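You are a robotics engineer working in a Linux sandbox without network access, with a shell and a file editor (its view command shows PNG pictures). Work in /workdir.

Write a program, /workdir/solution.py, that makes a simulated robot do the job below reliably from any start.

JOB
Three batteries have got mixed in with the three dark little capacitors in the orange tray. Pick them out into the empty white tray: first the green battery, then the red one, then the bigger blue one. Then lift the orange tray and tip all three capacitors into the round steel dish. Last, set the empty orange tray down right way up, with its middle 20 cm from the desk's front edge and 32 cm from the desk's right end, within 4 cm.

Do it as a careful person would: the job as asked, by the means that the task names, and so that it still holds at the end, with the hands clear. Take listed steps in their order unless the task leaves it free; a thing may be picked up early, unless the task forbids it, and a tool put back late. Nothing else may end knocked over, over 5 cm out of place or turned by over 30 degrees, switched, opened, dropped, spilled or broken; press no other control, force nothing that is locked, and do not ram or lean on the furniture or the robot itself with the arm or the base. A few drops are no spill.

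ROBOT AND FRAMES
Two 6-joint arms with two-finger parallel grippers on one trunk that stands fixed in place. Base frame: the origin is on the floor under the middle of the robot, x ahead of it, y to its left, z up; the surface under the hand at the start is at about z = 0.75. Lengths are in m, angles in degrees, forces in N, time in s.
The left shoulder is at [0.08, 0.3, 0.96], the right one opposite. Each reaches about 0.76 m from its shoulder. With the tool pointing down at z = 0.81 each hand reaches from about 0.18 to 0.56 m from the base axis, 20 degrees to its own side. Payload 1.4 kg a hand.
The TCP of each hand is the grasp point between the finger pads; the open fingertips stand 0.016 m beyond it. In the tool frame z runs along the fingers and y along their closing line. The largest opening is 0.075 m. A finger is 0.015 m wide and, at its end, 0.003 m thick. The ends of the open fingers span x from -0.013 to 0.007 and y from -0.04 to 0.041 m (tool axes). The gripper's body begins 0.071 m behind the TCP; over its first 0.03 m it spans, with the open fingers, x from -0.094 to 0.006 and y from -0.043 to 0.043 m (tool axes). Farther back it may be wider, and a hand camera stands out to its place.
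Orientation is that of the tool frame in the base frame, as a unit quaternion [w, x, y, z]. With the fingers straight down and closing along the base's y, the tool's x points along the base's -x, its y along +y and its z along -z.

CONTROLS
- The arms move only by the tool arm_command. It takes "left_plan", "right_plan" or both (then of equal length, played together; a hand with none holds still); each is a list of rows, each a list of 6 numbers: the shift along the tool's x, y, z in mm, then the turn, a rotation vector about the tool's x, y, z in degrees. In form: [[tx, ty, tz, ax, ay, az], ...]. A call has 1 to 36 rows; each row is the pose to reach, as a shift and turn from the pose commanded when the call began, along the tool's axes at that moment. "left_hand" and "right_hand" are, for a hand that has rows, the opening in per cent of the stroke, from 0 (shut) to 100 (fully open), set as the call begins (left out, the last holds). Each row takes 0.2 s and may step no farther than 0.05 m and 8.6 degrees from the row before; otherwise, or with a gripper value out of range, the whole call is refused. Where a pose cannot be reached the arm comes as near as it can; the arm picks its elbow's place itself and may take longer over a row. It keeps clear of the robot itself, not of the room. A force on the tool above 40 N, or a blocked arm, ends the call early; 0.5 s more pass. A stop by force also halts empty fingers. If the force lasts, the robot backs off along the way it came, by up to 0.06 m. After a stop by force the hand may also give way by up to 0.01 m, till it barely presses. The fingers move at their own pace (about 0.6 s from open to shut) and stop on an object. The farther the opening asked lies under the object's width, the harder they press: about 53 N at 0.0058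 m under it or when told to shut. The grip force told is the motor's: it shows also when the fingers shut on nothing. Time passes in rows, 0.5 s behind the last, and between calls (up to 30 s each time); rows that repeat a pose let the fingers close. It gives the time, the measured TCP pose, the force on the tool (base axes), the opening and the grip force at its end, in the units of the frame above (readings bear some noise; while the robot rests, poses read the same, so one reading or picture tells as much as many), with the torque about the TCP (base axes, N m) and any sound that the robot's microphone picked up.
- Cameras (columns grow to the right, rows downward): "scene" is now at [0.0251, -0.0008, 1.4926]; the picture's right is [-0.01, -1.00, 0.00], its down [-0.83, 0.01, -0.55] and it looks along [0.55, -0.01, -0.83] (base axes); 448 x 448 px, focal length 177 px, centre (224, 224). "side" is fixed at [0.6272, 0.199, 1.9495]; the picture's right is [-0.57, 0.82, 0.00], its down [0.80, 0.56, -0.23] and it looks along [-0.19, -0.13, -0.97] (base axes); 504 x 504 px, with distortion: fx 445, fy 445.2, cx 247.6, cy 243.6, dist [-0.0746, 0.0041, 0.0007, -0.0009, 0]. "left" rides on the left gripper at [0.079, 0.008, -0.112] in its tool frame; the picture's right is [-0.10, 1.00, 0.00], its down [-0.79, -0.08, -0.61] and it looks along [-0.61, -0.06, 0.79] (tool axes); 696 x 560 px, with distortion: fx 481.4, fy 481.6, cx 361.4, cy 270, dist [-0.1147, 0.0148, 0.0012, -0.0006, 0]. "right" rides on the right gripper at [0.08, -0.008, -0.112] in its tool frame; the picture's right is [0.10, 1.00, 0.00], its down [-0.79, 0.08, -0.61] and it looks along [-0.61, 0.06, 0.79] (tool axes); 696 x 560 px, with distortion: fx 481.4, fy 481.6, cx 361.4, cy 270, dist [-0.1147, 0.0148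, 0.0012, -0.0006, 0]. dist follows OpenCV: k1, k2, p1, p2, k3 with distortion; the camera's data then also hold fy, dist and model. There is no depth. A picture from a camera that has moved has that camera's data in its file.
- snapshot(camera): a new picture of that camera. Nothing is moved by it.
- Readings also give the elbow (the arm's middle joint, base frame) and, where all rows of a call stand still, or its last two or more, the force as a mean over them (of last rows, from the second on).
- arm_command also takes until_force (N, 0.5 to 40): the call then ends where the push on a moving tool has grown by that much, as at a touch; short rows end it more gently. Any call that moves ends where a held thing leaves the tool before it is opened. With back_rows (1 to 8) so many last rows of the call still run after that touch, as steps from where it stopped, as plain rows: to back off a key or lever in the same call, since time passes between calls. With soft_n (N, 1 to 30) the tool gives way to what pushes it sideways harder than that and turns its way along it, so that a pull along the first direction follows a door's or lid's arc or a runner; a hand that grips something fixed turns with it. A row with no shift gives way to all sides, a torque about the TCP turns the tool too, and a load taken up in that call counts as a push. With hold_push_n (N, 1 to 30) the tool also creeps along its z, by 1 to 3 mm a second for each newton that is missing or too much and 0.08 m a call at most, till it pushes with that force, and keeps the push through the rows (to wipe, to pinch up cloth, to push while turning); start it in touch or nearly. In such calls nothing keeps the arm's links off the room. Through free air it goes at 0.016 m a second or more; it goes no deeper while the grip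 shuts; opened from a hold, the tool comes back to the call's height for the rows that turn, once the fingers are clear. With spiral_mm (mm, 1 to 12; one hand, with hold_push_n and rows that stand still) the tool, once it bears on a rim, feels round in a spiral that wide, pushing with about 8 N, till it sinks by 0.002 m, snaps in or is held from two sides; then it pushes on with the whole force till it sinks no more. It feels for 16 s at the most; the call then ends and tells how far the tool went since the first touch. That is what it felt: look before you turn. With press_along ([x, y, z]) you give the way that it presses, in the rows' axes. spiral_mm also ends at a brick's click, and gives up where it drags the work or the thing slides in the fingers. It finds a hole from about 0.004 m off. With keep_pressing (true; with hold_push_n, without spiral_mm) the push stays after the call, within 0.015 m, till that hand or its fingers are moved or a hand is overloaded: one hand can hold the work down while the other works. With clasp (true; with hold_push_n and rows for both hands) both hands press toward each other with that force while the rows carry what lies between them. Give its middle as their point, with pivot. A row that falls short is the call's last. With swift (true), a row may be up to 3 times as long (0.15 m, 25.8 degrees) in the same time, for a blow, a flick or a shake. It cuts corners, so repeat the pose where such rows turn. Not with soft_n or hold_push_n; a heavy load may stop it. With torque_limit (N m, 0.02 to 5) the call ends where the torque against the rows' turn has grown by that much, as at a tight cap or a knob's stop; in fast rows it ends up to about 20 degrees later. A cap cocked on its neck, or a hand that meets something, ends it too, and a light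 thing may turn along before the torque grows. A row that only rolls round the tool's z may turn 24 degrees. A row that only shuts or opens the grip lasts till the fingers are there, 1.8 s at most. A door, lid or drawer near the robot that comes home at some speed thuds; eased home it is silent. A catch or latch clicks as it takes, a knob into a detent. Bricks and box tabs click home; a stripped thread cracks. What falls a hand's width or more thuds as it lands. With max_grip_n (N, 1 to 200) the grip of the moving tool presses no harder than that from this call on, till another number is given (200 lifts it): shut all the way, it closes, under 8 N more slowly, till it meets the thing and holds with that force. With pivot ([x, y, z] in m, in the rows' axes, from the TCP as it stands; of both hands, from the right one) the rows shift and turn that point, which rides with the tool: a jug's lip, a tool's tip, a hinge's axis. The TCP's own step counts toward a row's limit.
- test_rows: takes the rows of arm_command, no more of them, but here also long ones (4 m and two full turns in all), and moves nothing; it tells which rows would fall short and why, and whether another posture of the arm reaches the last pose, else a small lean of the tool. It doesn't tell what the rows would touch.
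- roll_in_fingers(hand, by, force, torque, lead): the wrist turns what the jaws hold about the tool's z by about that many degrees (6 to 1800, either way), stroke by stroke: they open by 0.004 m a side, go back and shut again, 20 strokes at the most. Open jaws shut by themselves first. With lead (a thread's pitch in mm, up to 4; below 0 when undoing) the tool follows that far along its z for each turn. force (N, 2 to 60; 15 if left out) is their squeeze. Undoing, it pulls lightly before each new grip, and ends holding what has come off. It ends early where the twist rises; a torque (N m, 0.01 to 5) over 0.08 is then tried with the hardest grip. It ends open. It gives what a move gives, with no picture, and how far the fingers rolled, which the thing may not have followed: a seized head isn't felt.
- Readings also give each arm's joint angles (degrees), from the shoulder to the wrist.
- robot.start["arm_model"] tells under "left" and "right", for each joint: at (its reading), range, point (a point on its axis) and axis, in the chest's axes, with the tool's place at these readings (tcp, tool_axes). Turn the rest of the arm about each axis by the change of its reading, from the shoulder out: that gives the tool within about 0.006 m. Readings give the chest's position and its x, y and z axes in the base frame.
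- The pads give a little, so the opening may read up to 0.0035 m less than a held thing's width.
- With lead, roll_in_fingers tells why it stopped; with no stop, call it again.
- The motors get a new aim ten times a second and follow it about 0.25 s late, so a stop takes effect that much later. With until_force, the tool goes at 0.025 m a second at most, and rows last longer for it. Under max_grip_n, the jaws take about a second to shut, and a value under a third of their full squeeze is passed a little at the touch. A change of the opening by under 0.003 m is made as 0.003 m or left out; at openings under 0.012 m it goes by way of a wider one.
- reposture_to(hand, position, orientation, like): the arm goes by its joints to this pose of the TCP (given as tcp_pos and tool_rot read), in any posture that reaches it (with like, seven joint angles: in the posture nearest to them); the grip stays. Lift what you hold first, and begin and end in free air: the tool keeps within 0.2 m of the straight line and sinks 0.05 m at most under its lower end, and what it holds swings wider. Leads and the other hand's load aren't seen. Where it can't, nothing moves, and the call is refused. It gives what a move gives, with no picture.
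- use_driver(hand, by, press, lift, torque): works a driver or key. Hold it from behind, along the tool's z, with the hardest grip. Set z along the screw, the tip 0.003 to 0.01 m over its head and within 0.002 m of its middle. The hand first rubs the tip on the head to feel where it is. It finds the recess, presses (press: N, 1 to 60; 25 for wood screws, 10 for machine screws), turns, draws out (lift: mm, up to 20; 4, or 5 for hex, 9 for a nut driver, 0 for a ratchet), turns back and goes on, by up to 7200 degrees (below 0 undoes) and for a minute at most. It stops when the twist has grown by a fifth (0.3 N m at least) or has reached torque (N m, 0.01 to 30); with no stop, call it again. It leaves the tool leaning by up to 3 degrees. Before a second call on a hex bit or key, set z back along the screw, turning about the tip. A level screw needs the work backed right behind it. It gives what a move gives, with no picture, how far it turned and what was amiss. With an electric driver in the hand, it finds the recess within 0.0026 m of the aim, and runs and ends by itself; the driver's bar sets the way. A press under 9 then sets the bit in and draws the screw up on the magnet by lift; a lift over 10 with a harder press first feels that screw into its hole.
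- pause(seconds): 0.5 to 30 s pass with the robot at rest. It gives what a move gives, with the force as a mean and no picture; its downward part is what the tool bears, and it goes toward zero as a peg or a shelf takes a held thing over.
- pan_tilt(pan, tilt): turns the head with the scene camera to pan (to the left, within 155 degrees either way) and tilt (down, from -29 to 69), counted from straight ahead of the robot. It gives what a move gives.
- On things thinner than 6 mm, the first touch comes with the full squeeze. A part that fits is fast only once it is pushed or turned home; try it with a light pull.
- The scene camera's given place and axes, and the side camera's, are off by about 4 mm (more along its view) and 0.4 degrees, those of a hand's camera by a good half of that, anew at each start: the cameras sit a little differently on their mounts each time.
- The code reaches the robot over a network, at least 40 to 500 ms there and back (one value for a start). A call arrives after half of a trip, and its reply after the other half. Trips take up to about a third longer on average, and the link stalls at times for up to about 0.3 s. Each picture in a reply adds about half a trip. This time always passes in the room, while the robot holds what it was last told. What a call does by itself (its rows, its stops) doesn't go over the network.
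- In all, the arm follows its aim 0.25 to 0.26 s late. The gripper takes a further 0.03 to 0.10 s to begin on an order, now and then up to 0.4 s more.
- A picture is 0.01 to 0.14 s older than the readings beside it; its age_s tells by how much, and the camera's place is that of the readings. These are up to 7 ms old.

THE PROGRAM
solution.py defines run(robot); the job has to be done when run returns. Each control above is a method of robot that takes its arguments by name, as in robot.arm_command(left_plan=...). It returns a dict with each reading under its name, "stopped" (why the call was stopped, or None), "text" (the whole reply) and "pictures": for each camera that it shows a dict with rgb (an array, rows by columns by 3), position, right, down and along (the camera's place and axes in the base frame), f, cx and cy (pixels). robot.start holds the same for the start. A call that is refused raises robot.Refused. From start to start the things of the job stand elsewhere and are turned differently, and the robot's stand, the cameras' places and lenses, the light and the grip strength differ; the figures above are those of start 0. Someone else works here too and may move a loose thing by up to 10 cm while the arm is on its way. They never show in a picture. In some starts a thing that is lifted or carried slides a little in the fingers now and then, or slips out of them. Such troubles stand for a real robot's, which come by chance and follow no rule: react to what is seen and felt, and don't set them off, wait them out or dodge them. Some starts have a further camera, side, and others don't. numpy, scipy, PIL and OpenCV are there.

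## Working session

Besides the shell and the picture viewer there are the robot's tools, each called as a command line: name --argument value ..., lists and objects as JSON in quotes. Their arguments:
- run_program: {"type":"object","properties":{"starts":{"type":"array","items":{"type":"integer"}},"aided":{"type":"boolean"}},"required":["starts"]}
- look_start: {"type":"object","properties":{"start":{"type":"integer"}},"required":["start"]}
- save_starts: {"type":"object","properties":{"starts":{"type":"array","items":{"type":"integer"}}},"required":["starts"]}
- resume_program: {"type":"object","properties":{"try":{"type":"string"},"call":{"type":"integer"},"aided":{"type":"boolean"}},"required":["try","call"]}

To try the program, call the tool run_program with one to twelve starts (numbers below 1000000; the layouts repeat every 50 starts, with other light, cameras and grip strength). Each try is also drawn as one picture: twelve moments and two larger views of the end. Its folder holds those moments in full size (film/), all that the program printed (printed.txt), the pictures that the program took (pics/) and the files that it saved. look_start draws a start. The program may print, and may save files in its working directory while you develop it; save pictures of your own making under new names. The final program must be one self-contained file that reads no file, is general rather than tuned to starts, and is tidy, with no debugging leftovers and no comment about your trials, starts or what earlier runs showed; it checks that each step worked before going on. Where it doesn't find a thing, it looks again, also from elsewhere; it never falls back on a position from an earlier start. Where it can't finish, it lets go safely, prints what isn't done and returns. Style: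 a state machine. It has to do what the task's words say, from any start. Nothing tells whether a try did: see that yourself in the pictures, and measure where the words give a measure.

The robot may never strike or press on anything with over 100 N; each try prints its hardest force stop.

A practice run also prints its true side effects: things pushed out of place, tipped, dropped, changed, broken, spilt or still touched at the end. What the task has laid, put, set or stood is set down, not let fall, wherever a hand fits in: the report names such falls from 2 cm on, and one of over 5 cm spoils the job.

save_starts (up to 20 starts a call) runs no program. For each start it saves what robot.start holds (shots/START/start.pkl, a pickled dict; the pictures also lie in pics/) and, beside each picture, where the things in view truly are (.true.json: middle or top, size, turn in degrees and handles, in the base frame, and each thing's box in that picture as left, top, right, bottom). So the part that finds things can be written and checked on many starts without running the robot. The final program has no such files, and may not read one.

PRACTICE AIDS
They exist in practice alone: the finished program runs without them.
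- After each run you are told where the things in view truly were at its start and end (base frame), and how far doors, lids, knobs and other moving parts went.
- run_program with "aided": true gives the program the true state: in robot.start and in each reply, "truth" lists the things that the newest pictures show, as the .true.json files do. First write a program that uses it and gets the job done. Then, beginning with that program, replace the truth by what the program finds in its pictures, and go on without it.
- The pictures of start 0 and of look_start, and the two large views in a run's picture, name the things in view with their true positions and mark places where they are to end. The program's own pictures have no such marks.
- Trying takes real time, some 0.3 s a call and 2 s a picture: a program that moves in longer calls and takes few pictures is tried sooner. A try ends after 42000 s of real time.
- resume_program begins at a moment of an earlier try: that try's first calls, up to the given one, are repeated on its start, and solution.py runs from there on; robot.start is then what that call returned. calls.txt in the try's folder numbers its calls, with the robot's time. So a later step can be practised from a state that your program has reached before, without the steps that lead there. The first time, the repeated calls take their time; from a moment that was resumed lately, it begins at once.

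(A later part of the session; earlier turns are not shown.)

run_program --starts '[186,320,321,322,323,324,325,326,327,328,329,330]'

```text
start 186: the program ran to its end; ended at 245 s after 150 calls; force stops 0; side effects: none; picture: runs/054_start186/film.png
truly, at the start (base frame, m): small battery middle [0.505, 0.14, 0.759], turned 0.0 degrees; battery tray middle [0.507, 0.327, 0.758], turned 50.0 degrees; small battery middle [0.505, 0.1, 0.759], turned 0.0 degrees; aa battery middle [0.505, 0.06, 0.761], turned 0.0 degrees; capacitor tray middle [0.52, 0.1, 0.76], turned -90.0 degrees; steel parts dish middle [0.472, -0.097, 0.771], turned -15.0 degrees; capacitor middle [0.555, 0.149, 0.759], turned -90.0 degrees; capacitor middle [0.558, 0.109, 0.758], turned -90.0 degrees; capacitor middle [0.555, 0.064, 0.76], turned -90.0 degrees; bare desk strip top [0.48, -0.03, 0.75], turned -90.0 degrees; glass fuse middle [0.692, -0.302, 0.757], turned -98.0 degrees; power resistor middle [0.686, -0.408, 0.758], turned -84.0 degrees; blown fuse middle [0.732, -0.304, 0.757], turned -88.0 degrees; parts tray middle [0.735, -0.37, 0.758], turned -92.0 degrees; power resistor middle [0.73, -0.41, 0.758], turned -89.0 degrees; plastic jug middle [0.584, 0.637, 0.818], turned -10.0 degrees
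truly, at the end (base frame, m): small battery middle [0.503, 0.36, 0.759], turned 0.0 degrees; battery tray middle [0.507, 0.327, 0.758], turned 50.0 degrees; small battery middle [0.503, 0.329, 0.759], turned 1.0 degrees; aa battery middle [0.506, 0.295, 0.761], turned 0.0 degrees; capacitor tray middle [0.539, -0.282, 0.76], turned -91.0 degrees; steel parts dish middle [0.472, -0.097, 0.771], turned -15.0 degrees; capacitor middle [0.471, -0.108, 0.769], turned -153.0 degrees; capacitor middle [0.505, -0.101, 0.768], turned -109.0 degrees; capacitor middle [0.464, -0.132, 0.77], turned -143.0 degrees; bare desk strip top [0.48, -0.03, 0.75], turned -90.0 degrees; plastic jug middle [0.584, 0.637, 0.818], turned -10.0 degrees
truly, parts that move: computer power button slides from 0 (shut) to 2 (open) mm: -0 at the start, -0 to -0 on the way, -0 at the end
Trouble: the right arm was stopped in row 5 (right hand): the held thing left the tool; the commanded pose is now the measured one
The job is done.

start 320: the program ran to its end; ended at 226 s after 133 calls; force stops 0; side effects: none; picture: runs/054_start320/film.png
truly, at the start (base frame, m): small battery middle [0.505, 0.14, 0.759], turned 0.0 degrees; battery tray middle [0.508, 0.337, 0.758], turned -62.0 degrees; small battery middle [0.505, 0.1, 0.759], turned 0.0 degrees; aa battery middle [0.505, 0.06, 0.761], turned 0.0 degrees; capacitor tray middle [0.52, 0.1, 0.76], turned -90.0 degrees; steel parts dish middle [0.449, -0.095, 0.771], turned 94.0 degrees; capacitor middle [0.555, 0.149, 0.759], turned -90.0 degrees; capacitor middle [0.555, 0.064, 0.76], turned -90.0 degrees; bare desk strip top [0.48, -0.03, 0.75], turned -90.0 degrees; power resistor middle [0.686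, -0.408, 0.758], turned -84.0 degrees; blown fuse middle [0.732, -0.304, 0.757], turned -88.0 degrees; parts tray middle [0.735, -0.37, 0.758], turned -92.0 degrees; power resistor middle [0.73, -0.41, 0.758], turned -89.0 degrees; precision screwdriver middle [0.723, -0.521, 0.756], turned -6.0 degrees; plastic jug middle [0.584, 0.637, 0.818], turned -10.0 degrees; computer power button middle [0.655, 0.497, 1.121], slid to -0.0 (shut 0.0, open 0.002)
truly, at the end (base frame, m): small battery middle [0.511, 0.373, 0.759], turned 0.0 degrees; battery tray middle [0.508, 0.337, 0.758], turned -62.0 degrees; small battery middle [0.503, 0.335, 0.759], turned 1.0 degrees; aa battery middle [0.494, 0.294, 0.761], turned 0.0 degrees; capacitor tray middle [0.544, -0.287, 0.76], turned -88.0 degrees; steel parts dish middle [0.449, -0.095, 0.771], turned 94.0 degrees; capacitor middle [0.419, -0.05, 0.769], turned -147.0 degrees; capacitor middle [0.46, -0.097, 0.768], turned 159.0 degrees; capacitor middle [0.493, -0.102, 0.77], turned 129.0 degrees; bare desk strip top [0.48, -0.03, 0.75], turned -90.0 degrees; plastic jug middle [0.584, 0.637, 0.818], turned -10.0 degrees
truly, parts that move: computer power button slides from 0 (shut) to 2 (open) mm: -0 at the start, -0 to -0 on the way, -0 at the end
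The job is done.

start 321: the program ran to its end; ended at 202 s after 135 calls; force stops 0; side effects: none; picture: runs/054_start321/film.png
truly, at the start (base frame, m): small battery middle [0.555, 0.24, 0.759], turned 0.0 degrees; battery tray middle [0.551, 0.42, 0.758], turned -153.0 degrees; small battery middle [0.555, 0.2, 0.759], turned 0.0 degrees; aa battery middle [0.555, 0.16, 0.761], turned 0.0 degrees; capacitor tray middle [0.57, 0.2, 0.76], turned -90.0 degrees; steel parts dish middle [0.569, -0.002, 0.771], turned -3.0 degrees; capacitor middle [0.605, 0.249, 0.759], turned -90.0 degrees; capacitor middle [0.608, 0.209, 0.758], turned -90.0 degrees; capacitor middle [0.605, 0.164, 0.76], turned -90.0 degrees; bare desk strip top [0.53, 0.07, 0.75], turned -90.0 degrees; power resistor middle [0.736, -0.308, 0.758], turned -84.0 degrees; glass fuse middle [0.742, -0.202, 0.757], turned -98.0 degrees; precision screwdriver middle [0.773, -0.421, 0.756], turned -6.0 degrees; case screw middle [0.752, 0.158, 0.756], turned 50.0 degrees; power resistor middle [0.78, -0.31, 0.758], turned -89.0 degrees; parts tray middle [0.785, -0.27, 0.758], turned -92.0 degrees
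truly, at the end (base frame, m): small battery middle [0.545, 0.451, 0.759], turned -3.0 degrees; battery tray middle [0.551, 0.42, 0.758], turned -153.0 degrees; small battery middle [0.548, 0.418, 0.759], turned -3.0 degrees; aa battery middle [0.536, 0.385, 0.761], turned -3.0 degrees; capacitor tray middle [0.608, -0.194, 0.76], turned -88.0 degrees; steel parts dish middle [0.641, -0.002, 0.771], turned -2.0 degrees; capacitor middle [0.607, -0.021, 0.769], turned 11.0 degrees; capacitor middle [0.667, -0.025, 0.768], turned -108.0 degrees; capacitor middle [0.633, 0.013, 0.77], turned -3.0 degrees; bare desk strip top [0.53, 0.07, 0.75], turned -90.0 degrees
The job is done.

start 322: the program ran to its end; ended at 177 s after 107 calls; force stops 0; side effects: none; picture: runs/054_start322/film.png
truly, at the start (base frame, m): small battery middle [0.505, 0.24, 0.759], turned 0.0 degrees; battery tray middle [0.512, 0.494, 0.758], turned -178.0 degrees; small battery middle [0.505, 0.2, 0.759], turned 0.0 degrees; aa battery middle [0.505, 0.16, 0.761], turned 0.0 degrees; capacitor tray middle [0.52, 0.2, 0.76], turned -90.0 degrees; steel parts dish middle [0.496, 0.019, 0.771], turned -177.0 degrees; capacitor middle [0.555, 0.249, 0.759], turned -90.0 degrees; capacitor middle [0.558, 0.209, 0.758], turned -90.0 degrees; capacitor middle [0.555, 0.164, 0.76], turned -90.0 degrees; bare desk strip top [0.48, 0.07, 0.75], turned -90.0 degrees; power resistor middle [0.686, -0.308, 0.758], turned -84.0 degrees; glass fuse middle [0.692, -0.202, 0.757], turned -98.0 degrees; precision screwdriver middle [0.723, -0.421, 0.756], turned -6.0 degrees; power resistor middle [0.73, -0.31, 0.758], turned -89.0 degrees; parts tray middle [0.735,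 -0.27, 0.758], turned -92.0 degrees; precision screwdriver middle [0.733, -0.454, 0.756], turned 3.0 degrees
truly, at the end (base frame, m): small battery middle [0.509, 0.524, 0.759], turned 2.0 degrees; battery tray middle [0.512, 0.494, 0.758], turned -178.0 degrees; small battery middle [0.508, 0.491, 0.759], turned 2.0 degrees; aa battery middle [0.503, 0.45, 0.761], turned 2.0 degrees; capacitor tray middle [0.538, -0.182, 0.76], turned -102.0 degrees; steel parts dish middle [0.496, 0.019, 0.771], turned -176.0 degrees; capacitor middle [0.486, 0.043, 0.769], turned 127.0 degrees; capacitor middle [0.475, 0.029, 0.768], turned -3.0 degrees; capacitor middle [0.53, 0.022, 0.786], turned -45.0 degrees; bare desk strip top [0.48, 0.07, 0.75], turned -90.0 degrees
truly, parts that move: computer power button slides from 0 (shut) to 2 (open) mm: -0 at the start, -0 to -0 on the way, -0 at the end
The job is done.

start 323: the program ran to its end; ended at 192 s after 135 calls; force stops 0; side effects: none; picture: runs/054_start323/film.png
truly, at the start (base frame, m): small battery middle [0.555, 0.24, 0.759], turned 0.0 degrees; battery tray middle [0.56, 0.404, 0.758], turned 6.0 degrees; small battery middle [0.555, 0.2, 0.759], turned 0.0 degrees; aa battery middle [0.555, 0.16, 0.761], turned 0.0 degrees; capacitor tray middle [0.57, 0.2, 0.76], turned -90.0 degrees; steel parts dish middle [0.523, 0.007, 0.771], turned 112.0 degrees; capacitor middle [0.605, 0.249, 0.759], turned -90.0 degrees; capacitor middle [0.608, 0.209, 0.758], turned -90.0 degrees; capacitor middle [0.605, 0.164, 0.76], turned -90.0 degrees; bare desk strip top [0.53, 0.07, 0.75], turned -90.0 degrees; power resistor middle [0.736, -0.308, 0.758], turned -84.0 degrees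; glass fuse middle [0.742, -0.202, 0.757], turned -98.0 degrees; precision screwdriver middle [0.773, -0.421, 0.756], turned -6.0 degrees; power resistor middle [0.78, -0.31, 0.758], turned -89.0 degrees; case screw middle [0.752, 0.158, 0.756], turned 50.0 degrees; parts tray middle [0.785, -0.27, 0.758], turned -92.0 degrees
truly, at the end (base frame, m): small battery middle [0.557, 0.435, 0.759], turned -2.0 degrees; battery tray middle [0.56, 0.404, 0.758], turned 5.0 degrees; small battery middle [0.553, 0.402, 0.759], turned -2.0 degrees; aa battery middle [0.548, 0.369, 0.761], turned -1.0 degrees; capacitor tray middle [0.594, -0.181, 0.76], turned -87.0 degrees; steel parts dish middle [0.523, 0.007, 0.771], turned 112.0 degrees; capacitor middle [0.492, 0.028, 0.769], turned -160.0 degrees; capacitor middle [0.491, -0.016, 0.768], turned -9.0 degrees; capacitor middle [0.561, 0.018, 0.77], turned -42.0 degrees; bare desk strip top [0.53, 0.07, 0.75], turned -90.0 degrees
The job is done.

start 324: the program ran to its end; ended at 204 s after 133 calls; force stops 0; side effects: none; picture: runs/054_start324/film.png
truly, at the start (base frame, m): small battery middle [0.505, 0.19, 0.759], turned 0.0 degrees; battery tray middle [0.506, 0.354, 0.758], turned -95.0 degrees; small battery middle [0.505, 0.15, 0.759], turned 0.0 degrees; aa battery middle [0.505, 0.11, 0.761], turned 0.0 degrees; capacitor tray middle [0.52, 0.15, 0.76], turned -90.0 degrees; steel parts dish middle [0.44, -0.042, 0.771], turned -72.0 degrees; capacitor middle [0.555, 0.199, 0.759], turned -90.0 degrees; capacitor middle [0.555, 0.114, 0.76], turned -90.0 degrees; bare desk strip top [0.48, 0.02, 0.75], turned -90.0 degrees; power resistor middle [0.686, -0.358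, 0.758], turned -84.0 degrees; glass fuse middle [0.692, -0.252, 0.757], turned -98.0 degrees; power resistor middle [0.73, -0.36, 0.758], turned -89.0 degrees; blown fuse middle [0.732, -0.254, 0.757], turned -88.0 degrees; parts tray middle [0.735, -0.32, 0.758], turned -92.0 degrees; precision screwdriver middle [0.723, -0.471, 0.756], turned -6.0 degrees; precision screwdriver middle [0.733, -0.504, 0.756], turned 3.0 degrees
truly, at the end (base frame, m): small battery middle [0.502, 0.387, 0.759], turned -3.0 degrees; battery tray middle [0.506, 0.354, 0.758], turned -95.0 degrees; small battery middle [0.502, 0.351, 0.759], turned -3.0 degrees; aa battery middle [0.495, 0.321, 0.761], turned -3.0 degrees; capacitor tray middle [0.553, -0.231, 0.76], turned -92.0 degrees; steel parts dish middle [0.44, -0.042, 0.771], turned -72.0 degrees; capacitor middle [0.418, -0.045, 0.769], turned 134.0 degrees; capacitor middle [0.444, 0.006, 0.768], turned 135.0 degrees; capacitor middle [0.498, -0.039, 0.783], turned 153.0 degrees; bare desk strip top [0.48, 0.02, 0.75], turned -90.0 degrees
The job is done.

start 325: the program ran to its end; ended at 206 s after 132 calls; force stops 0; side effects: none; picture: runs/054_start325/film.png
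truly, at the start (base frame, m): small battery middle [0.505, 0.19, 0.759], turned 0.0 degrees; battery tray middle [0.524, 0.392, 0.758], turned -23.0 degrees; small battery middle [0.505, 0.15, 0.759], turned 0.0 degrees; aa battery middle [0.505, 0.11, 0.761], turned 0.0 degrees; capacitor tray middle [0.52, 0.15, 0.76], turned -90.0 degrees; steel parts dish middle [0.517, -0.056, 0.771], turned 94.0 degrees; capacitor middle [0.555, 0.199, 0.759], turned -90.0 degrees; capacitor middle [0.555, 0.114, 0.76], turned -90.0 degrees; bare desk strip top [0.48, 0.02, 0.75], turned -90.0 degrees; power resistor middle [0.686, -0.358, 0.758], turned -84.0 degrees; glass fuse middle [0.692, -0.252, 0.757], turned -98.0 degrees; power resistor middle [0.73, -0.36, 0.758], turned -89.0 degrees; blown fuse middle [0.732, -0.254, 0.757], turned -88.0 degrees; parts tray middle [0.735, -0.32, 0.758], turned -92.0 degrees; precision screwdriver middle [0.723, -0.471, 0.756], turned -6.0 degrees; case screw middle [0.702, 0.108, 0.756], turned 50.0 degrees
truly, at the end (base frame, m): small battery middle [0.514, 0.425, 0.759], turned 1.0 degrees; battery tray middle [0.525, 0.392, 0.758], turned -23.0 degrees; small battery middle [0.519, 0.392, 0.759], turned 1.0 degrees; aa battery middle [0.517, 0.36, 0.761], turned 1.0 degrees; capacitor tray middle [0.543, -0.237, 0.76], turned -88.0 degrees; steel parts dish middle [0.517, -0.056, 0.771], turned 94.0 degrees; capacitor middle [0.506, -0.049, 0.769], turned 154.0 degrees; capacitor middle [0.515, -0.001, 0.768], turned 3.0 degrees; capacitor middle [0.493, -0.018, 0.77], turned 28.0 degrees; bare desk strip top [0.48, 0.02, 0.75], turned -90.0 degrees
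truly, parts that move: computer power button slides from 0 (shut) to 2 (open) mm: -0 at the start, -0 to -0 on the way, -0 at the end
The job is done.

start 326: the program ran to its end; ended at 218 s after 134 calls; force stops 0; side effects: none; picture: runs/054_start326/film.png
truly, at the start (base frame, m): small battery middle [0.505, 0.19, 0.759], turned 0.0 degrees; battery tray middle [0.501, 0.346, 0.758], turned 160.0 degrees; small battery middle [0.505, 0.15, 0.759], turned 0.0 degrees; aa battery middle [0.505, 0.11, 0.761], turned 0.0 degrees; capacitor tray middle [0.52, 0.15, 0.76], turned -90.0 degrees; steel parts dish middle [0.461, -0.056, 0.771], turned 174.0 degrees; capacitor middle [0.555, 0.199, 0.759], turned -90.0 degrees; capacitor middle [0.555, 0.114, 0.76], turned -90.0 degrees; bare desk strip top [0.48, 0.02, 0.75], turned -90.0 degrees; power resistor middle [0.686, -0.358, 0.758], turned -84.0 degrees; glass fuse middle [0.692, -0.252, 0.757], turned -98.0 degrees; power resistor middle [0.73, -0.36, 0.758], turned -89.0 degrees; blown fuse middle [0.732, -0.254, 0.757], turned -88.0 degrees; parts tray middle [0.735, -0.32, 0.758], turned -92.0 degrees; precision screwdriver middle [0.723, -0.471, 0.756], turned -6.0 degrees; precision screwdriver middle [0.733, -0.504, 0.756], turned 3.0 degrees
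truly, at the end (base frame, m): small battery middle [0.496, 0.379, 0.759], turned 1.0 degrees; battery tray middle [0.501, 0.346, 0.758], turned 159.0 degrees; small battery middle [0.498, 0.346, 0.759], turned 1.0 degrees; aa battery middle [0.492, 0.318, 0.761], turned 2.0 degrees; capacitor tray middle [0.56, -0.219, 0.76], turned -75.0 degrees; steel parts dish middle [0.461, -0.057, 0.771], turned 175.0 degrees; capacitor middle [0.422, -0.025, 0.769], turned 48.0 degrees; capacitor middle [0.464, -0.038, 0.768], turned -50.0 degrees; capacitor middle [0.497, -0.037, 0.77], turned 148.0 degrees; bare desk strip top [0.48, 0.02, 0.75], turned -90.0 degrees
truly, parts that move: computer power button slides from 0 (shut) to 2 (open) mm: -0 at the start, -0 to -0 on the way, -0 at the end
The job is done.

start 327: the program ran to its end; ended at 263 s after 142 calls; force stops 0; side effects: none; picture: runs/054_start327/film.png
truly, at the start (base frame, m): small battery middle [0.455, 0.19, 0.759], turned 0.0 degrees; battery tray middle [0.455, 0.345, 0.758], turned -43.0 degrees; small battery middle [0.455, 0.15, 0.759], turned 0.0 degrees; aa battery middle [0.455, 0.11, 0.761], turned 0.0 degrees; capacitor tray middle [0.47, 0.15, 0.76], turned -90.0 degrees; steel parts dish middle [0.445, -0.039, 0.771], turned -96.0 degrees; capacitor middle [0.505, 0.199, 0.759], turned -90.0 degrees; capacitor middle [0.508, 0.159, 0.758], turned -90.0 degrees; capacitor middle [0.505, 0.114, 0.76], turned -90.0 degrees; bare desk strip top [0.43, 0.02, 0.75], turned -90.0 degrees; power resistor middle [0.636, -0.358, 0.758], turned -84.0 degrees; glass fuse middle [0.642, -0.252, 0.757], turned -98.0 degrees; power resistor middle [0.68, -0.36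, 0.758], turned -89.0 degrees; blown fuse middle [0.682, -0.254, 0.757], turned -88.0 degrees; parts tray middle [0.685, -0.32, 0.758], turned -92.0 degrees; precision screwdriver middle [0.673, -0.471, 0.756], turned -6.0 degrees
truly, at the end (base frame, m): small battery middle [0.458, 0.378, 0.759], turned -1.0 degrees; battery tray middle [0.455, 0.345, 0.758], turned -43.0 degrees; small battery middle [0.451, 0.351, 0.759], turned -1.0 degrees; aa battery middle [0.445, 0.315, 0.761], turned -1.0 degrees; capacitor tray middle [0.496, -0.244, 0.76], turned -92.0 degrees; steel parts dish middle [0.445, -0.039, 0.771], turned -96.0 degrees; capacitor middle [0.471, -0.007, 0.769], turned -101.0 degrees; capacitor middle [0.427, -0.001, 0.768], turned -155.0 degrees; capacitor middle [0.494, -0.015, 0.77], turned -69.0 degrees; bare desk strip top [0.43, 0.02, 0.75], turned -90.0 degrees; plastic jug middle [0.534, 0.687, 0.818], turned -10.0 degrees
Trouble: the orange tray has been moved
The job is done.

start 328: the program ran to its end; ended at 145 s after 101 calls; force stops 0; side effects: none; picture: runs/054_start328/film.png
truly, at the start (base frame, m): small battery middle [0.505, 0.24, 0.759], turned 0.0 degrees; battery tray middle [0.51, 0.418, 0.758], turned -104.0 degrees; small battery middle [0.505, 0.2, 0.759], turned 0.0 degrees; aa battery middle [0.505, 0.16, 0.761], turned 0.0 degrees; capacitor tray middle [0.52, 0.2, 0.76], turned -90.0 degrees; steel parts dish middle [0.487, 0.016, 0.771], turned -4.0 degrees; capacitor middle [0.555, 0.249, 0.759], turned -90.0 degrees; capacitor middle [0.558, 0.209, 0.758], turned -90.0 degrees; capacitor middle [0.555, 0.164, 0.76], turned -90.0 degrees; bare desk strip top [0.48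, 0.07, 0.75], turned -90.0 degrees; power resistor middle [0.686, -0.308, 0.758], turned -84.0 degrees; glass fuse middle [0.692, -0.202, 0.757], turned -98.0 degrees; precision screwdriver middle [0.723, -0.421, 0.756], turned -6.0 degrees; power resistor middle [0.73, -0.31, 0.758], turned -89.0 degrees; case screw middle [0.702, 0.158, 0.756], turned 50.0 degrees; parts tray middle [0.735, -0.27, 0.758], turned -92.0 degrees
truly, at the end (base frame, m): small battery middle [0.5, 0.454, 0.759], turned -2.0 degrees; battery tray middle [0.51, 0.418, 0.758], turned -104.0 degrees; small battery middle [0.5, 0.421, 0.759], turned -1.0 degrees; aa battery middle [0.505, 0.384, 0.761], turned -2.0 degrees; capacitor tray middle [0.534, -0.175, 0.76], turned -92.0 degrees; steel parts dish middle [0.487, 0.016, 0.771], turned -4.0 degrees; capacitor middle [0.503, 0.048, 0.769], turned -95.0 degrees; capacitor middle [0.49, 0.017, 0.768], turned -63.0 degrees; capacitor middle [0.515, 0.029, 0.77], turned 46.0 degrees; bare desk strip top [0.48, 0.07, 0.75], turned -90.0 degrees
The job is done.

start 329: the program ran to its end; ended at 213 s after 135 calls; force stops 0; side effects: none; picture: runs/054_start329/film.png
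truly, at the start (base frame, m): small battery middle [0.505, 0.19, 0.759], turned 0.0 degrees; battery tray middle [0.529, 0.435, 0.758], turned 15.0 degrees; small battery middle [0.505, 0.15, 0.759], turned 0.0 degrees; aa battery middle [0.505, 0.11, 0.761], turned 0.0 degrees; capacitor tray middle [0.52, 0.15, 0.76], turned -90.0 degrees; steel parts dish middle [0.559, -0.031, 0.771], turned 177.0 degrees; capacitor middle [0.555, 0.199, 0.759], turned -90.0 degrees; capacitor middle [0.555, 0.114, 0.76], turned -90.0 degrees; bare desk strip top [0.48, 0.02, 0.75], turned -90.0 degrees; power resistor middle [0.686, -0.358, 0.758], turned -84.0 degrees; glass fuse middle [0.692, -0.252, 0.757], turned -98.0 degrees; power resistor middle [0.73, -0.36, 0.758], turned -89.0 degrees; blown fuse middle [0.732, -0.254, 0.757], turned -88.0 degrees; parts tray middle [0.735, -0.32, 0.758], turned -92.0 degrees; precision screwdriver middle [0.723, -0.471, 0.756], turned -6.0 degrees; case screw middle [0.702, 0.108, 0.756], turned 50.0 degrees
truly, at the end (base frame, m): small battery middle [0.522, 0.466, 0.759], turned 0.0 degrees; battery tray middle [0.529, 0.435, 0.758], turned 15.0 degrees; small battery middle [0.525, 0.432, 0.759], turned 0.0 degrees; aa battery middle [0.519, 0.396, 0.761], turned 0.0 degrees; capacitor tray middle [0.566, -0.241, 0.76], turned 92.0 degrees; steel parts dish middle [0.565, -0.04, 0.771], turned -177.0 degrees; capacitor middle [0.547, -0.005, 0.769], turned 132.0 degrees; capacitor middle [0.542, -0.027, 0.768], turned -20.0 degrees; capacitor middle [0.571, 0.009, 0.77], turned -16.0 degrees; bare desk strip top [0.48, 0.02, 0.75], turned -90.0 degrees
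truly, parts that move: computer power button slides from 0 (shut) to 2 (open) mm: -0 at the start, -0 to -0 on the way, -0 at the end
The job is done.

start 330: the program ran to its end; ended at 235 s after 137 calls; force stops 0; side effects: none; picture: runs/054_start330/film.png
truly, at the start (base frame, m): small battery middle [0.505, 0.19, 0.759], turned 0.0 degrees; battery tray middle [0.514, 0.38, 0.758], turned -170.0 degrees; small battery middle [0.505, 0.15, 0.759], turned 0.0 degrees; aa battery middle [0.505, 0.11, 0.761], turned 0.0 degrees; capacitor tray middle [0.52, 0.15, 0.76], turned -90.0 degrees; steel parts dish middle [0.499, -0.035, 0.771], turned 174.0 degrees; capacitor middle [0.555, 0.199, 0.759], turned -90.0 degrees; capacitor middle [0.555, 0.114, 0.76], turned -90.0 degrees; bare desk strip top [0.48, 0.02, 0.75], turned -90.0 degrees; power resistor middle [0.686, -0.358, 0.758], turned -84.0 degrees; glass fuse middle [0.692, -0.252, 0.757], turned -98.0 degrees; power resistor middle [0.73, -0.36, 0.758], turned -89.0 degrees; blown fuse middle [0.732, -0.254, 0.757], turned -88.0 degrees; parts tray middle [0.735, -0.32, 0.758], turned -92.0 degrees; precision screwdriver middle [0.723, -0.471, 0.756], turned -6.0 degrees; case screw middle [0.702, 0.108, 0.756], turned 50.0 degrees
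truly, at the end (base frame, m): small battery middle [0.508, 0.413, 0.759], turned -1.0 degrees; battery tray middle [0.514, 0.38, 0.758], turned -170.0 degrees; small battery middle [0.506, 0.382, 0.759], turned -1.0 degrees; aa battery middle [0.506, 0.344, 0.761], turned -1.0 degrees; capacitor tray middle [0.569, -0.233, 0.76], turned -89.0 degrees; steel parts dish middle [0.499, -0.035, 0.771], turned 174.0 degrees; capacitor middle [0.525, -0.007, 0.769], turned 102.0 degrees; capacitor middle [0.5, -0.013, 0.768], turned 22.0 degrees; capacitor middle [0.538, -0.006, 0.77], turned -69.0 degrees; bare desk strip top [0.48, 0.02, 0.75], turned -90.0 degrees
truly, parts that move: computer power button slides from 0 (shut) to 2 (open) mm: -0 at the start, -0 to -0 on the way, -0 at the end
The job is done.
```

run_program --starts '[331,332,333,334,335,336,337,338]'

```text
start 331: the program ran to its end; ended at 203 s after 138 calls; force stops 0; side effects: none; picture: runs/055_start331/film.png
truly, at the start (base frame, m): small battery middle [0.505, 0.14, 0.759], turned 0.0 degrees; battery tray middle [0.519, 0.337, 0.758], turned -74.0 degrees; small battery middle [0.505, 0.1, 0.759], turned 0.0 degrees; aa battery middle [0.505, 0.06, 0.761], turned 0.0 degrees; capacitor tray middle [0.52, 0.1, 0.76], turned -90.0 degrees; steel parts dish middle [0.434, -0.094, 0.771], turned -101.0 degrees; capacitor middle [0.555, 0.149, 0.759], turned -90.0 degrees; capacitor middle [0.558, 0.109, 0.758], turned -90.0 degrees; capacitor middle [0.555, 0.064, 0.76], turned -90.0 degrees; bare desk strip top [0.48, -0.03, 0.75], turned -90.0 degrees; glass fuse middle [0.692, -0.302, 0.757], turned -98.0 degrees; power resistor middle [0.686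, -0.408, 0.758], turned -84.0 degrees; parts tray middle [0.735, -0.37, 0.758], turned -92.0 degrees; power resistor middle [0.73, -0.41, 0.758], turned -89.0 degrees; precision screwdriver middle [0.723, -0.521, 0.756], turned -6.0 degrees; plastic jug middle [0.584, 0.637, 0.818], turned -10.0 degrees
truly, at the end (base frame, m): small battery middle [0.528, 0.37, 0.759], turned 2.0 degrees; battery tray middle [0.52, 0.337, 0.758], turned -74.0 degrees; small battery middle [0.517, 0.339, 0.759], turned 3.0 degrees; aa battery middle [0.508, 0.305, 0.761], turned 3.0 degrees; capacitor tray middle [0.559, -0.281, 0.76], turned -89.0 degrees; steel parts dish middle [0.434, -0.094, 0.771], turned -101.0 degrees; capacitor middle [0.383, -0.098, 0.769], turned 82.0 degrees; capacitor middle [0.448, -0.041, 0.768], turned -20.0 degrees; capacitor middle [0.463, -0.096, 0.77], turned -56.0 degrees; bare desk strip top [0.48, -0.03, 0.75], turned -90.0 degrees; plastic jug middle [0.584, 0.637, 0.818], turned -10.0 degrees
truly, parts that move: computer power button slides from 0 (shut) to 2 (open) mm: -0 at the start, -0 to -0 on the way, -0 at the end
The job is done.

start 332: the program ran to its end; ended at 205 s after 136 calls; force stops 0; side effects: none; picture: runs/055_start332/film.png
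truly, at the start (base frame, m): small battery middle [0.505, 0.19, 0.759], turned 0.0 degrees; battery tray middle [0.503, 0.408, 0.758], turned 142.0 degrees; small battery middle [0.505, 0.15, 0.759], turned 0.0 degrees; aa battery middle [0.505, 0.11, 0.761], turned 0.0 degrees; capacitor tray middle [0.52, 0.15, 0.76], turned -90.0 degrees; steel parts dish middle [0.514, -0.039, 0.771], turned 95.0 degrees; capacitor middle [0.555, 0.199, 0.759], turned -90.0 degrees; capacitor middle [0.555, 0.114, 0.76], turned -90.0 degrees; bare desk strip top [0.48, 0.02, 0.75], turned -90.0 degrees; power resistor middle [0.686, -0.358, 0.758], turned -84.0 degrees; glass fuse middle [0.692, -0.252, 0.757], turned -98.0 degrees; power resistor middle [0.73, -0.36, 0.758], turned -89.0 degrees; parts tray middle [0.735, -0.32, 0.758], turned -92.0 degrees; precision screwdriver middle [0.723, -0.471, 0.756], turned -6.0 degrees; case screw middle [0.702, 0.108, 0.756], turned 50.0 degrees; precision screwdriver middle [0.733, -0.504, 0.756], turned 3.0 degrees
truly, at the end (base frame, m): small battery middle [0.509, 0.439, 0.759], turned 3.0 degrees; battery tray middle [0.503, 0.408, 0.758], turned 142.0 degrees; small battery middle [0.497, 0.408, 0.759], turned 3.0 degrees; aa battery middle [0.495, 0.373, 0.761], turned 3.0 degrees; capacitor tray middle [0.564, -0.236, 0.76], turned -89.0 degrees; steel parts dish middle [0.514, -0.039, 0.771], turned 95.0 degrees; capacitor middle [0.461, -0.028, 0.783], turned 122.0 degrees; capacitor middle [0.488, -0.042, 0.768], turned -1.0 degrees; capacitor middle [0.549, -0.033, 0.77], turned 6.0 degrees; bare desk strip top [0.48, 0.02, 0.75], turned -90.0 degrees
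truly, parts that move: computer power button slides from 0 (shut) to 2 (open) mm: -0 at the start, -0 to -0 on the way, -0 at the end
The job is done.

start 333: the program ran to its end; ended at 173 s after 107 calls; force stops 0; side effects: none; picture: runs/055_start333/film.png
truly, at the start (base frame, m): small battery middle [0.505, 0.24, 0.759], turned 0.0 degrees; battery tray middle [0.508, 0.39, 0.758], turned 177.0 degrees; small battery middle [0.505, 0.2, 0.759], turned 0.0 degrees; aa battery middle [0.505, 0.16, 0.761], turned 0.0 degrees; capacitor tray middle [0.52, 0.2, 0.76], turned -90.0 degrees; steel parts dish middle [0.481, 0.013, 0.771], turned -18.0 degrees; capacitor middle [0.555, 0.249, 0.759], turned -90.0 degrees; capacitor middle [0.555, 0.164, 0.76], turned -90.0 degrees; bare desk strip top [0.48, 0.07, 0.75], turned -90.0 degrees; power resistor middle [0.686, -0.308, 0.758], turned -84.0 degrees; glass fuse middle [0.692, -0.202, 0.757], turned -98.0 degrees; precision screwdriver middle [0.723, -0.421, 0.756], turned -6.0 degrees; power resistor middle [0.73, -0.31, 0.758], turned -89.0 degrees; parts tray middle [0.735, -0.27, 0.758], turned -92.0 degrees; precision screwdriver middle [0.733, -0.454, 0.756], turned 3.0 degrees; blown fuse middle [0.732, -0.204, 0.757], turned -88.0 degrees
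truly, at the end (base frame, m): small battery middle [0.503, 0.422, 0.759], turned 3.0 degrees; battery tray middle [0.508, 0.39, 0.758], turned 177.0 degrees; small battery middle [0.501, 0.391, 0.759], turned 2.0 degrees; aa battery middle [0.499, 0.359, 0.761], turned 2.0 degrees; capacitor tray middle [0.537, -0.175, 0.76], turned -90.0 degrees; steel parts dish middle [0.481, 0.013, 0.771], turned -18.0 degrees; capacitor middle [0.462, 0.06, 0.769], turned -160.0 degrees; capacitor middle [0.498, 0.053, 0.768], turned -68.0 degrees; capacitor middle [0.516, 0.051, 0.77], turned -63.0 degrees; bare desk strip top [0.48, 0.07, 0.75], turned -90.0 degrees
truly, parts that move: computer power button slides from 0 (shut) to 2 (open) mm: -0 at the start, -0 to -0 on the way, -0 at the end
The job is done.

start 334: the program ran to its end; ended at 161 s after 111 calls; force stops 0; side effects: none; picture: runs/055_start334/film.png
truly, at the start (base frame, m): small battery middle [0.505, 0.14, 0.759], turned 0.0 degrees; battery tray middle [0.523, 0.386, 0.758], turned -81.0 degrees; small battery middle [0.505, 0.1, 0.759], turned 0.0 degrees; aa battery middle [0.505, 0.06, 0.761], turned 0.0 degrees; capacitor tray middle [0.52, 0.1, 0.76], turned -90.0 degrees; steel parts dish middle [0.522, -0.098, 0.771], turned 90.0 degrees; capacitor middle [0.555, 0.149, 0.759], turned -90.0 degrees; capacitor middle [0.558, 0.109, 0.758], turned -90.0 degrees; capacitor middle [0.555, 0.064, 0.76], turned -90.0 degrees; bare desk strip top [0.48, -0.03, 0.75], turned -90.0 degrees; glass fuse middle [0.692, -0.302, 0.757], turned -98.0 degrees; power resistor middle [0.686, -0.408, 0.758], turned -84.0 degrees; blown fuse middle [0.732, -0.304, 0.757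], turned -88.0 degrees; parts tray middle [0.735, -0.37, 0.758], turned -92.0 degrees; power resistor middle [0.73, -0.41, 0.758], turned -89.0 degrees; precision screwdriver middle [0.723, -0.521, 0.756], turned -6.0 degrees
truly, at the end (base frame, m): small battery middle [0.521, 0.424, 0.759], turned -1.0 degrees; battery tray middle [0.525, 0.386, 0.758], turned -82.0 degrees; small battery middle [0.522, 0.387, 0.759], turned -1.0 degrees; aa battery middle [0.514, 0.354, 0.761], turned -1.0 degrees; capacitor tray middle [0.559, -0.285, 0.76], turned -89.0 degrees; steel parts dish middle [0.522, -0.098, 0.771], turned 90.0 degrees; capacitor middle [0.552, -0.119, 0.769], turned -127.0 degrees; capacitor middle [0.506, -0.143, 0.77], turned 167.0 degrees; bare desk strip top [0.48, -0.03, 0.75], turned -90.0 degrees; plastic jug middle [0.584, 0.637, 0.818], turned -10.0 degrees
The job is done.

start 335: the program ran to its end; ended at 289 s after 188 calls; force stops 0; side effects: none; picture: runs/055_start335/film.png
truly, at the start (base frame, m): small battery middle [0.555, 0.14, 0.759], turned 0.0 degrees; battery tray middle [0.552, 0.339, 0.758], turned -133.0 degrees; small battery middle [0.555, 0.1, 0.759], turned 0.0 degrees; aa battery middle [0.555, 0.06, 0.761], turned 0.0 degrees; capacitor tray middle [0.57, 0.1, 0.76], turned -90.0 degrees; steel parts dish middle [0.548, -0.081, 0.771], turned 7.0 degrees; capacitor middle [0.605, 0.149, 0.759], turned -90.0 degrees; capacitor middle [0.605, 0.064, 0.76], turned -90.0 degrees; bare desk strip top [0.53, -0.03, 0.75], turned -90.0 degrees; power resistor middle [0.736, -0.408, 0.758], turned -84.0 degrees; parts tray middle [0.785, -0.37, 0.758], turned -92.0 degrees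; power resistor middle [0.78, -0.41, 0.758], turned -89.0 degrees; plastic jug middle [0.634, 0.637, 0.818], turned -10.0 degrees; computer power button middle [0.705, 0.497, 1.121], slid to -0.0 (shut 0.0, open 0.002); precision screwdriver middle [0.773, -0.521, 0.756], turned -6.0 degrees; case screw middle [0.752, 0.058, 0.756], turned 50.0 degrees
truly, at the end (base frame, m): small battery middle [0.542, 0.374, 0.759], turned -1.0 degrees; battery tray middle [0.552, 0.339, 0.758], turned -133.0 degrees; small battery middle [0.541, 0.341, 0.759], turned -2.0 degrees; aa battery middle [0.552, 0.306, 0.761], turned -2.0 degrees; capacitor tray middle [0.608, -0.284, 0.76], turned -90.0 degrees; steel parts dish middle [0.548, -0.081, 0.771], turned 7.0 degrees; capacitor middle [0.549, -0.06, 0.769], turned 24.0 degrees; capacitor middle [0.521, -0.089, 0.77], turned -37.0 degrees; bare desk strip top [0.53, -0.03, 0.75], turned -90.0 degrees
truly, parts that move: computer power button slides from 0 (shut) to 2 (open) mm: -0 at the start, -0 to -0 on the way, -0 at the end
Trouble: the fingers missed the blue battery
Trouble: the orange tray has been moved
The job is done.

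start 336: the program ran to its end; ended at 215 s after 135 calls; force stops 0; side effects: none; picture: runs/055_start336/film.png
truly, at the start (base frame, m): small battery middle [0.505, 0.14, 0.759], turned 0.0 degrees; battery tray middle [0.507, 0.327, 0.758], turned 50.0 degrees; small battery middle [0.505, 0.1, 0.759], turned 0.0 degrees; aa battery middle [0.505, 0.06, 0.761], turned 0.0 degrees; capacitor tray middle [0.52, 0.1, 0.76], turned -90.0 degrees; steel parts dish middle [0.472, -0.097, 0.771], turned -15.0 degrees; capacitor middle [0.555, 0.149, 0.759], turned -90.0 degrees; capacitor middle [0.558, 0.109, 0.758], turned -90.0 degrees; capacitor middle [0.555, 0.064, 0.76], turned -90.0 degrees; bare desk strip top [0.48, -0.03, 0.75], turned -90.0 degrees; glass fuse middle [0.692, -0.302, 0.757], turned -98.0 degrees; power resistor middle [0.686, -0.408, 0.758], turned -84.0 degrees; parts tray middle [0.735, -0.37, 0.758], turned -92.0 degrees; power resistor middle [0.73, -0.41, 0.758], turned -89.0 degrees; precision screwdriver middle [0.723, -0.521, 0.756], turned -6.0 degrees; plastic jug middle [0.584, 0.637, 0.818], turned -10.0 degrees
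truly, at the end (base frame, m): small battery middle [0.505, 0.358, 0.759], turned 0.0 degrees; battery tray middle [0.509, 0.327, 0.758], turned 50.0 degrees; small battery middle [0.514, 0.327, 0.759], turned 1.0 degrees; aa battery middle [0.512, 0.295, 0.761], turned 0.0 degrees; capacitor tray middle [0.549, -0.281, 0.76], turned -91.0 degrees; steel parts dish middle [0.472, -0.097, 0.771], turned -15.0 degrees; capacitor middle [0.452, -0.071, 0.769], turned 116.0 degrees; capacitor middle [0.454, -0.088, 0.774], turned 8.0 degrees; capacitor middle [0.507, -0.076, 0.77], turned -21.0 degrees; bare desk strip top [0.48, -0.03, 0.75], turned -90.0 degrees; plastic jug middle [0.584, 0.637, 0.818], turned -10.0 degrees
truly, parts that move: computer power button slides from 0 (shut) to 2 (open) mm: -0 at the start, -0 to -0 on the way, -0 at the end
The job is done.

start 337: the program ran to its end; ended at 258 s after 159 calls; force stops 0; side effects: none; picture: runs/055_start337/film.png
truly, at the start (base frame, m): small battery middle [0.505, 0.19, 0.759], turned 0.0 degrees; battery tray middle [0.515, 0.399, 0.758], turned -118.0 degrees; small battery middle [0.505, 0.15, 0.759], turned 0.0 degrees; aa battery middle [0.505, 0.11, 0.761], turned 0.0 degrees; capacitor tray middle [0.52, 0.15, 0.76], turned -90.0 degrees; steel parts dish middle [0.48, -0.04, 0.771], turned -18.0 degrees; capacitor middle [0.555, 0.199, 0.759], turned -90.0 degrees; capacitor middle [0.555, 0.114, 0.76], turned -90.0 degrees; bare desk strip top [0.48, 0.02, 0.75], turned -90.0 degrees; power resistor middle [0.686, -0.358, 0.758], turned -84.0 degrees; glass fuse middle [0.692, -0.252, 0.757], turned -98.0 degrees; power resistor middle [0.73, -0.36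, 0.758], turned -89.0 degrees; blown fuse middle [0.732, -0.254, 0.757], turned -88.0 degrees; parts tray middle [0.735, -0.32, 0.758], turned -92.0 degrees; precision screwdriver middle [0.723, -0.471, 0.756], turned -6.0 degrees; precision screwdriver middle [0.733, -0.504, 0.756], turned 3.0 degrees
truly, at the end (base frame, m): small battery middle [0.509, 0.435, 0.759], turned 6.0 degrees; battery tray middle [0.516, 0.399, 0.758], turned -118.0 degrees; small battery middle [0.513, 0.403, 0.759], turned 6.0 degrees; aa battery middle [0.519, 0.368, 0.761], turned 6.0 degrees; capacitor tray middle [0.558, -0.264, 0.76], turned -152.0 degrees; steel parts dish middle [0.498, -0.12, 0.771], turned -32.0 degrees; capacitor middle [0.494, -0.086, 0.769], turned -174.0 degrees; capacitor middle [0.455, -0.094, 0.768], turned 11.0 degrees; capacitor middle [0.521, -0.128, 0.77], turned -22.0 degrees; bare desk strip top [0.48, 0.02, 0.75], turned -90.0 degrees
Trouble: the place for the hand does not stay put
The job is done.

start 338: the program ran to its end; ended at 218 s after 137 calls; force stops 0; side effects: none; picture: runs/055_start338/film.png
truly, at the start (base frame, m): small battery middle [0.555, 0.24, 0.759], turned 0.0 degrees; battery tray middle [0.585, 0.408, 0.758], turned 6.0 degrees; small battery middle [0.555, 0.2, 0.759], turned 0.0 degrees; aa battery middle [0.555, 0.16, 0.761], turned 0.0 degrees; capacitor tray middle [0.57, 0.2, 0.76], turned -90.0 degrees; steel parts dish middle [0.484, 0.011, 0.771], turned -85.0 degrees; capacitor middle [0.605, 0.249, 0.759], turned -90.0 degrees; capacitor middle [0.608, 0.209, 0.758], turned -90.0 degrees; capacitor middle [0.605, 0.164, 0.76], turned -90.0 degrees; bare desk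 strip top [0.53, 0.07, 0.75], turned -90.0 degrees; power resistor middle [0.736, -0.308, 0.758], turned -84.0 degrees; glass fuse middle [0.742, -0.202, 0.757], turned -98.0 degrees; precision screwdriver middle [0.773, -0.421, 0.756], turned -6.0 degrees; power resistor middle [0.78, -0.31, 0.758], turned -89.0 degrees; parts tray middle [0.785, -0.27, 0.758], turned -92.0 degrees; precision screwdriver middle [0.783, -0.454, 0.756], turned 3.0 degrees
truly, at the end (base frame, m): small battery middle [0.575, 0.444, 0.759], turned 2.0 degrees; battery tray middle [0.586, 0.408, 0.758], turned 6.0 degrees; small battery middle [0.58, 0.412, 0.759], turned 1.0 degrees; aa battery middle [0.575, 0.373, 0.761], turned 2.0 degrees; capacitor tray middle [0.603, -0.182, 0.76], turned -94.0 degrees; steel parts dish middle [0.484, 0.011, 0.771], turned -85.0 degrees; capacitor middle [0.476, 0.067, 0.769], turned -165.0 degrees; capacitor middle [0.477, 0.049, 0.768], turned 67.0 degrees; capacitor middle [0.507, 0.039, 0.77], turned -34.0 degrees; bare desk strip top [0.53, 0.07, 0.75], turned -90.0 degrees
The job is done.
```

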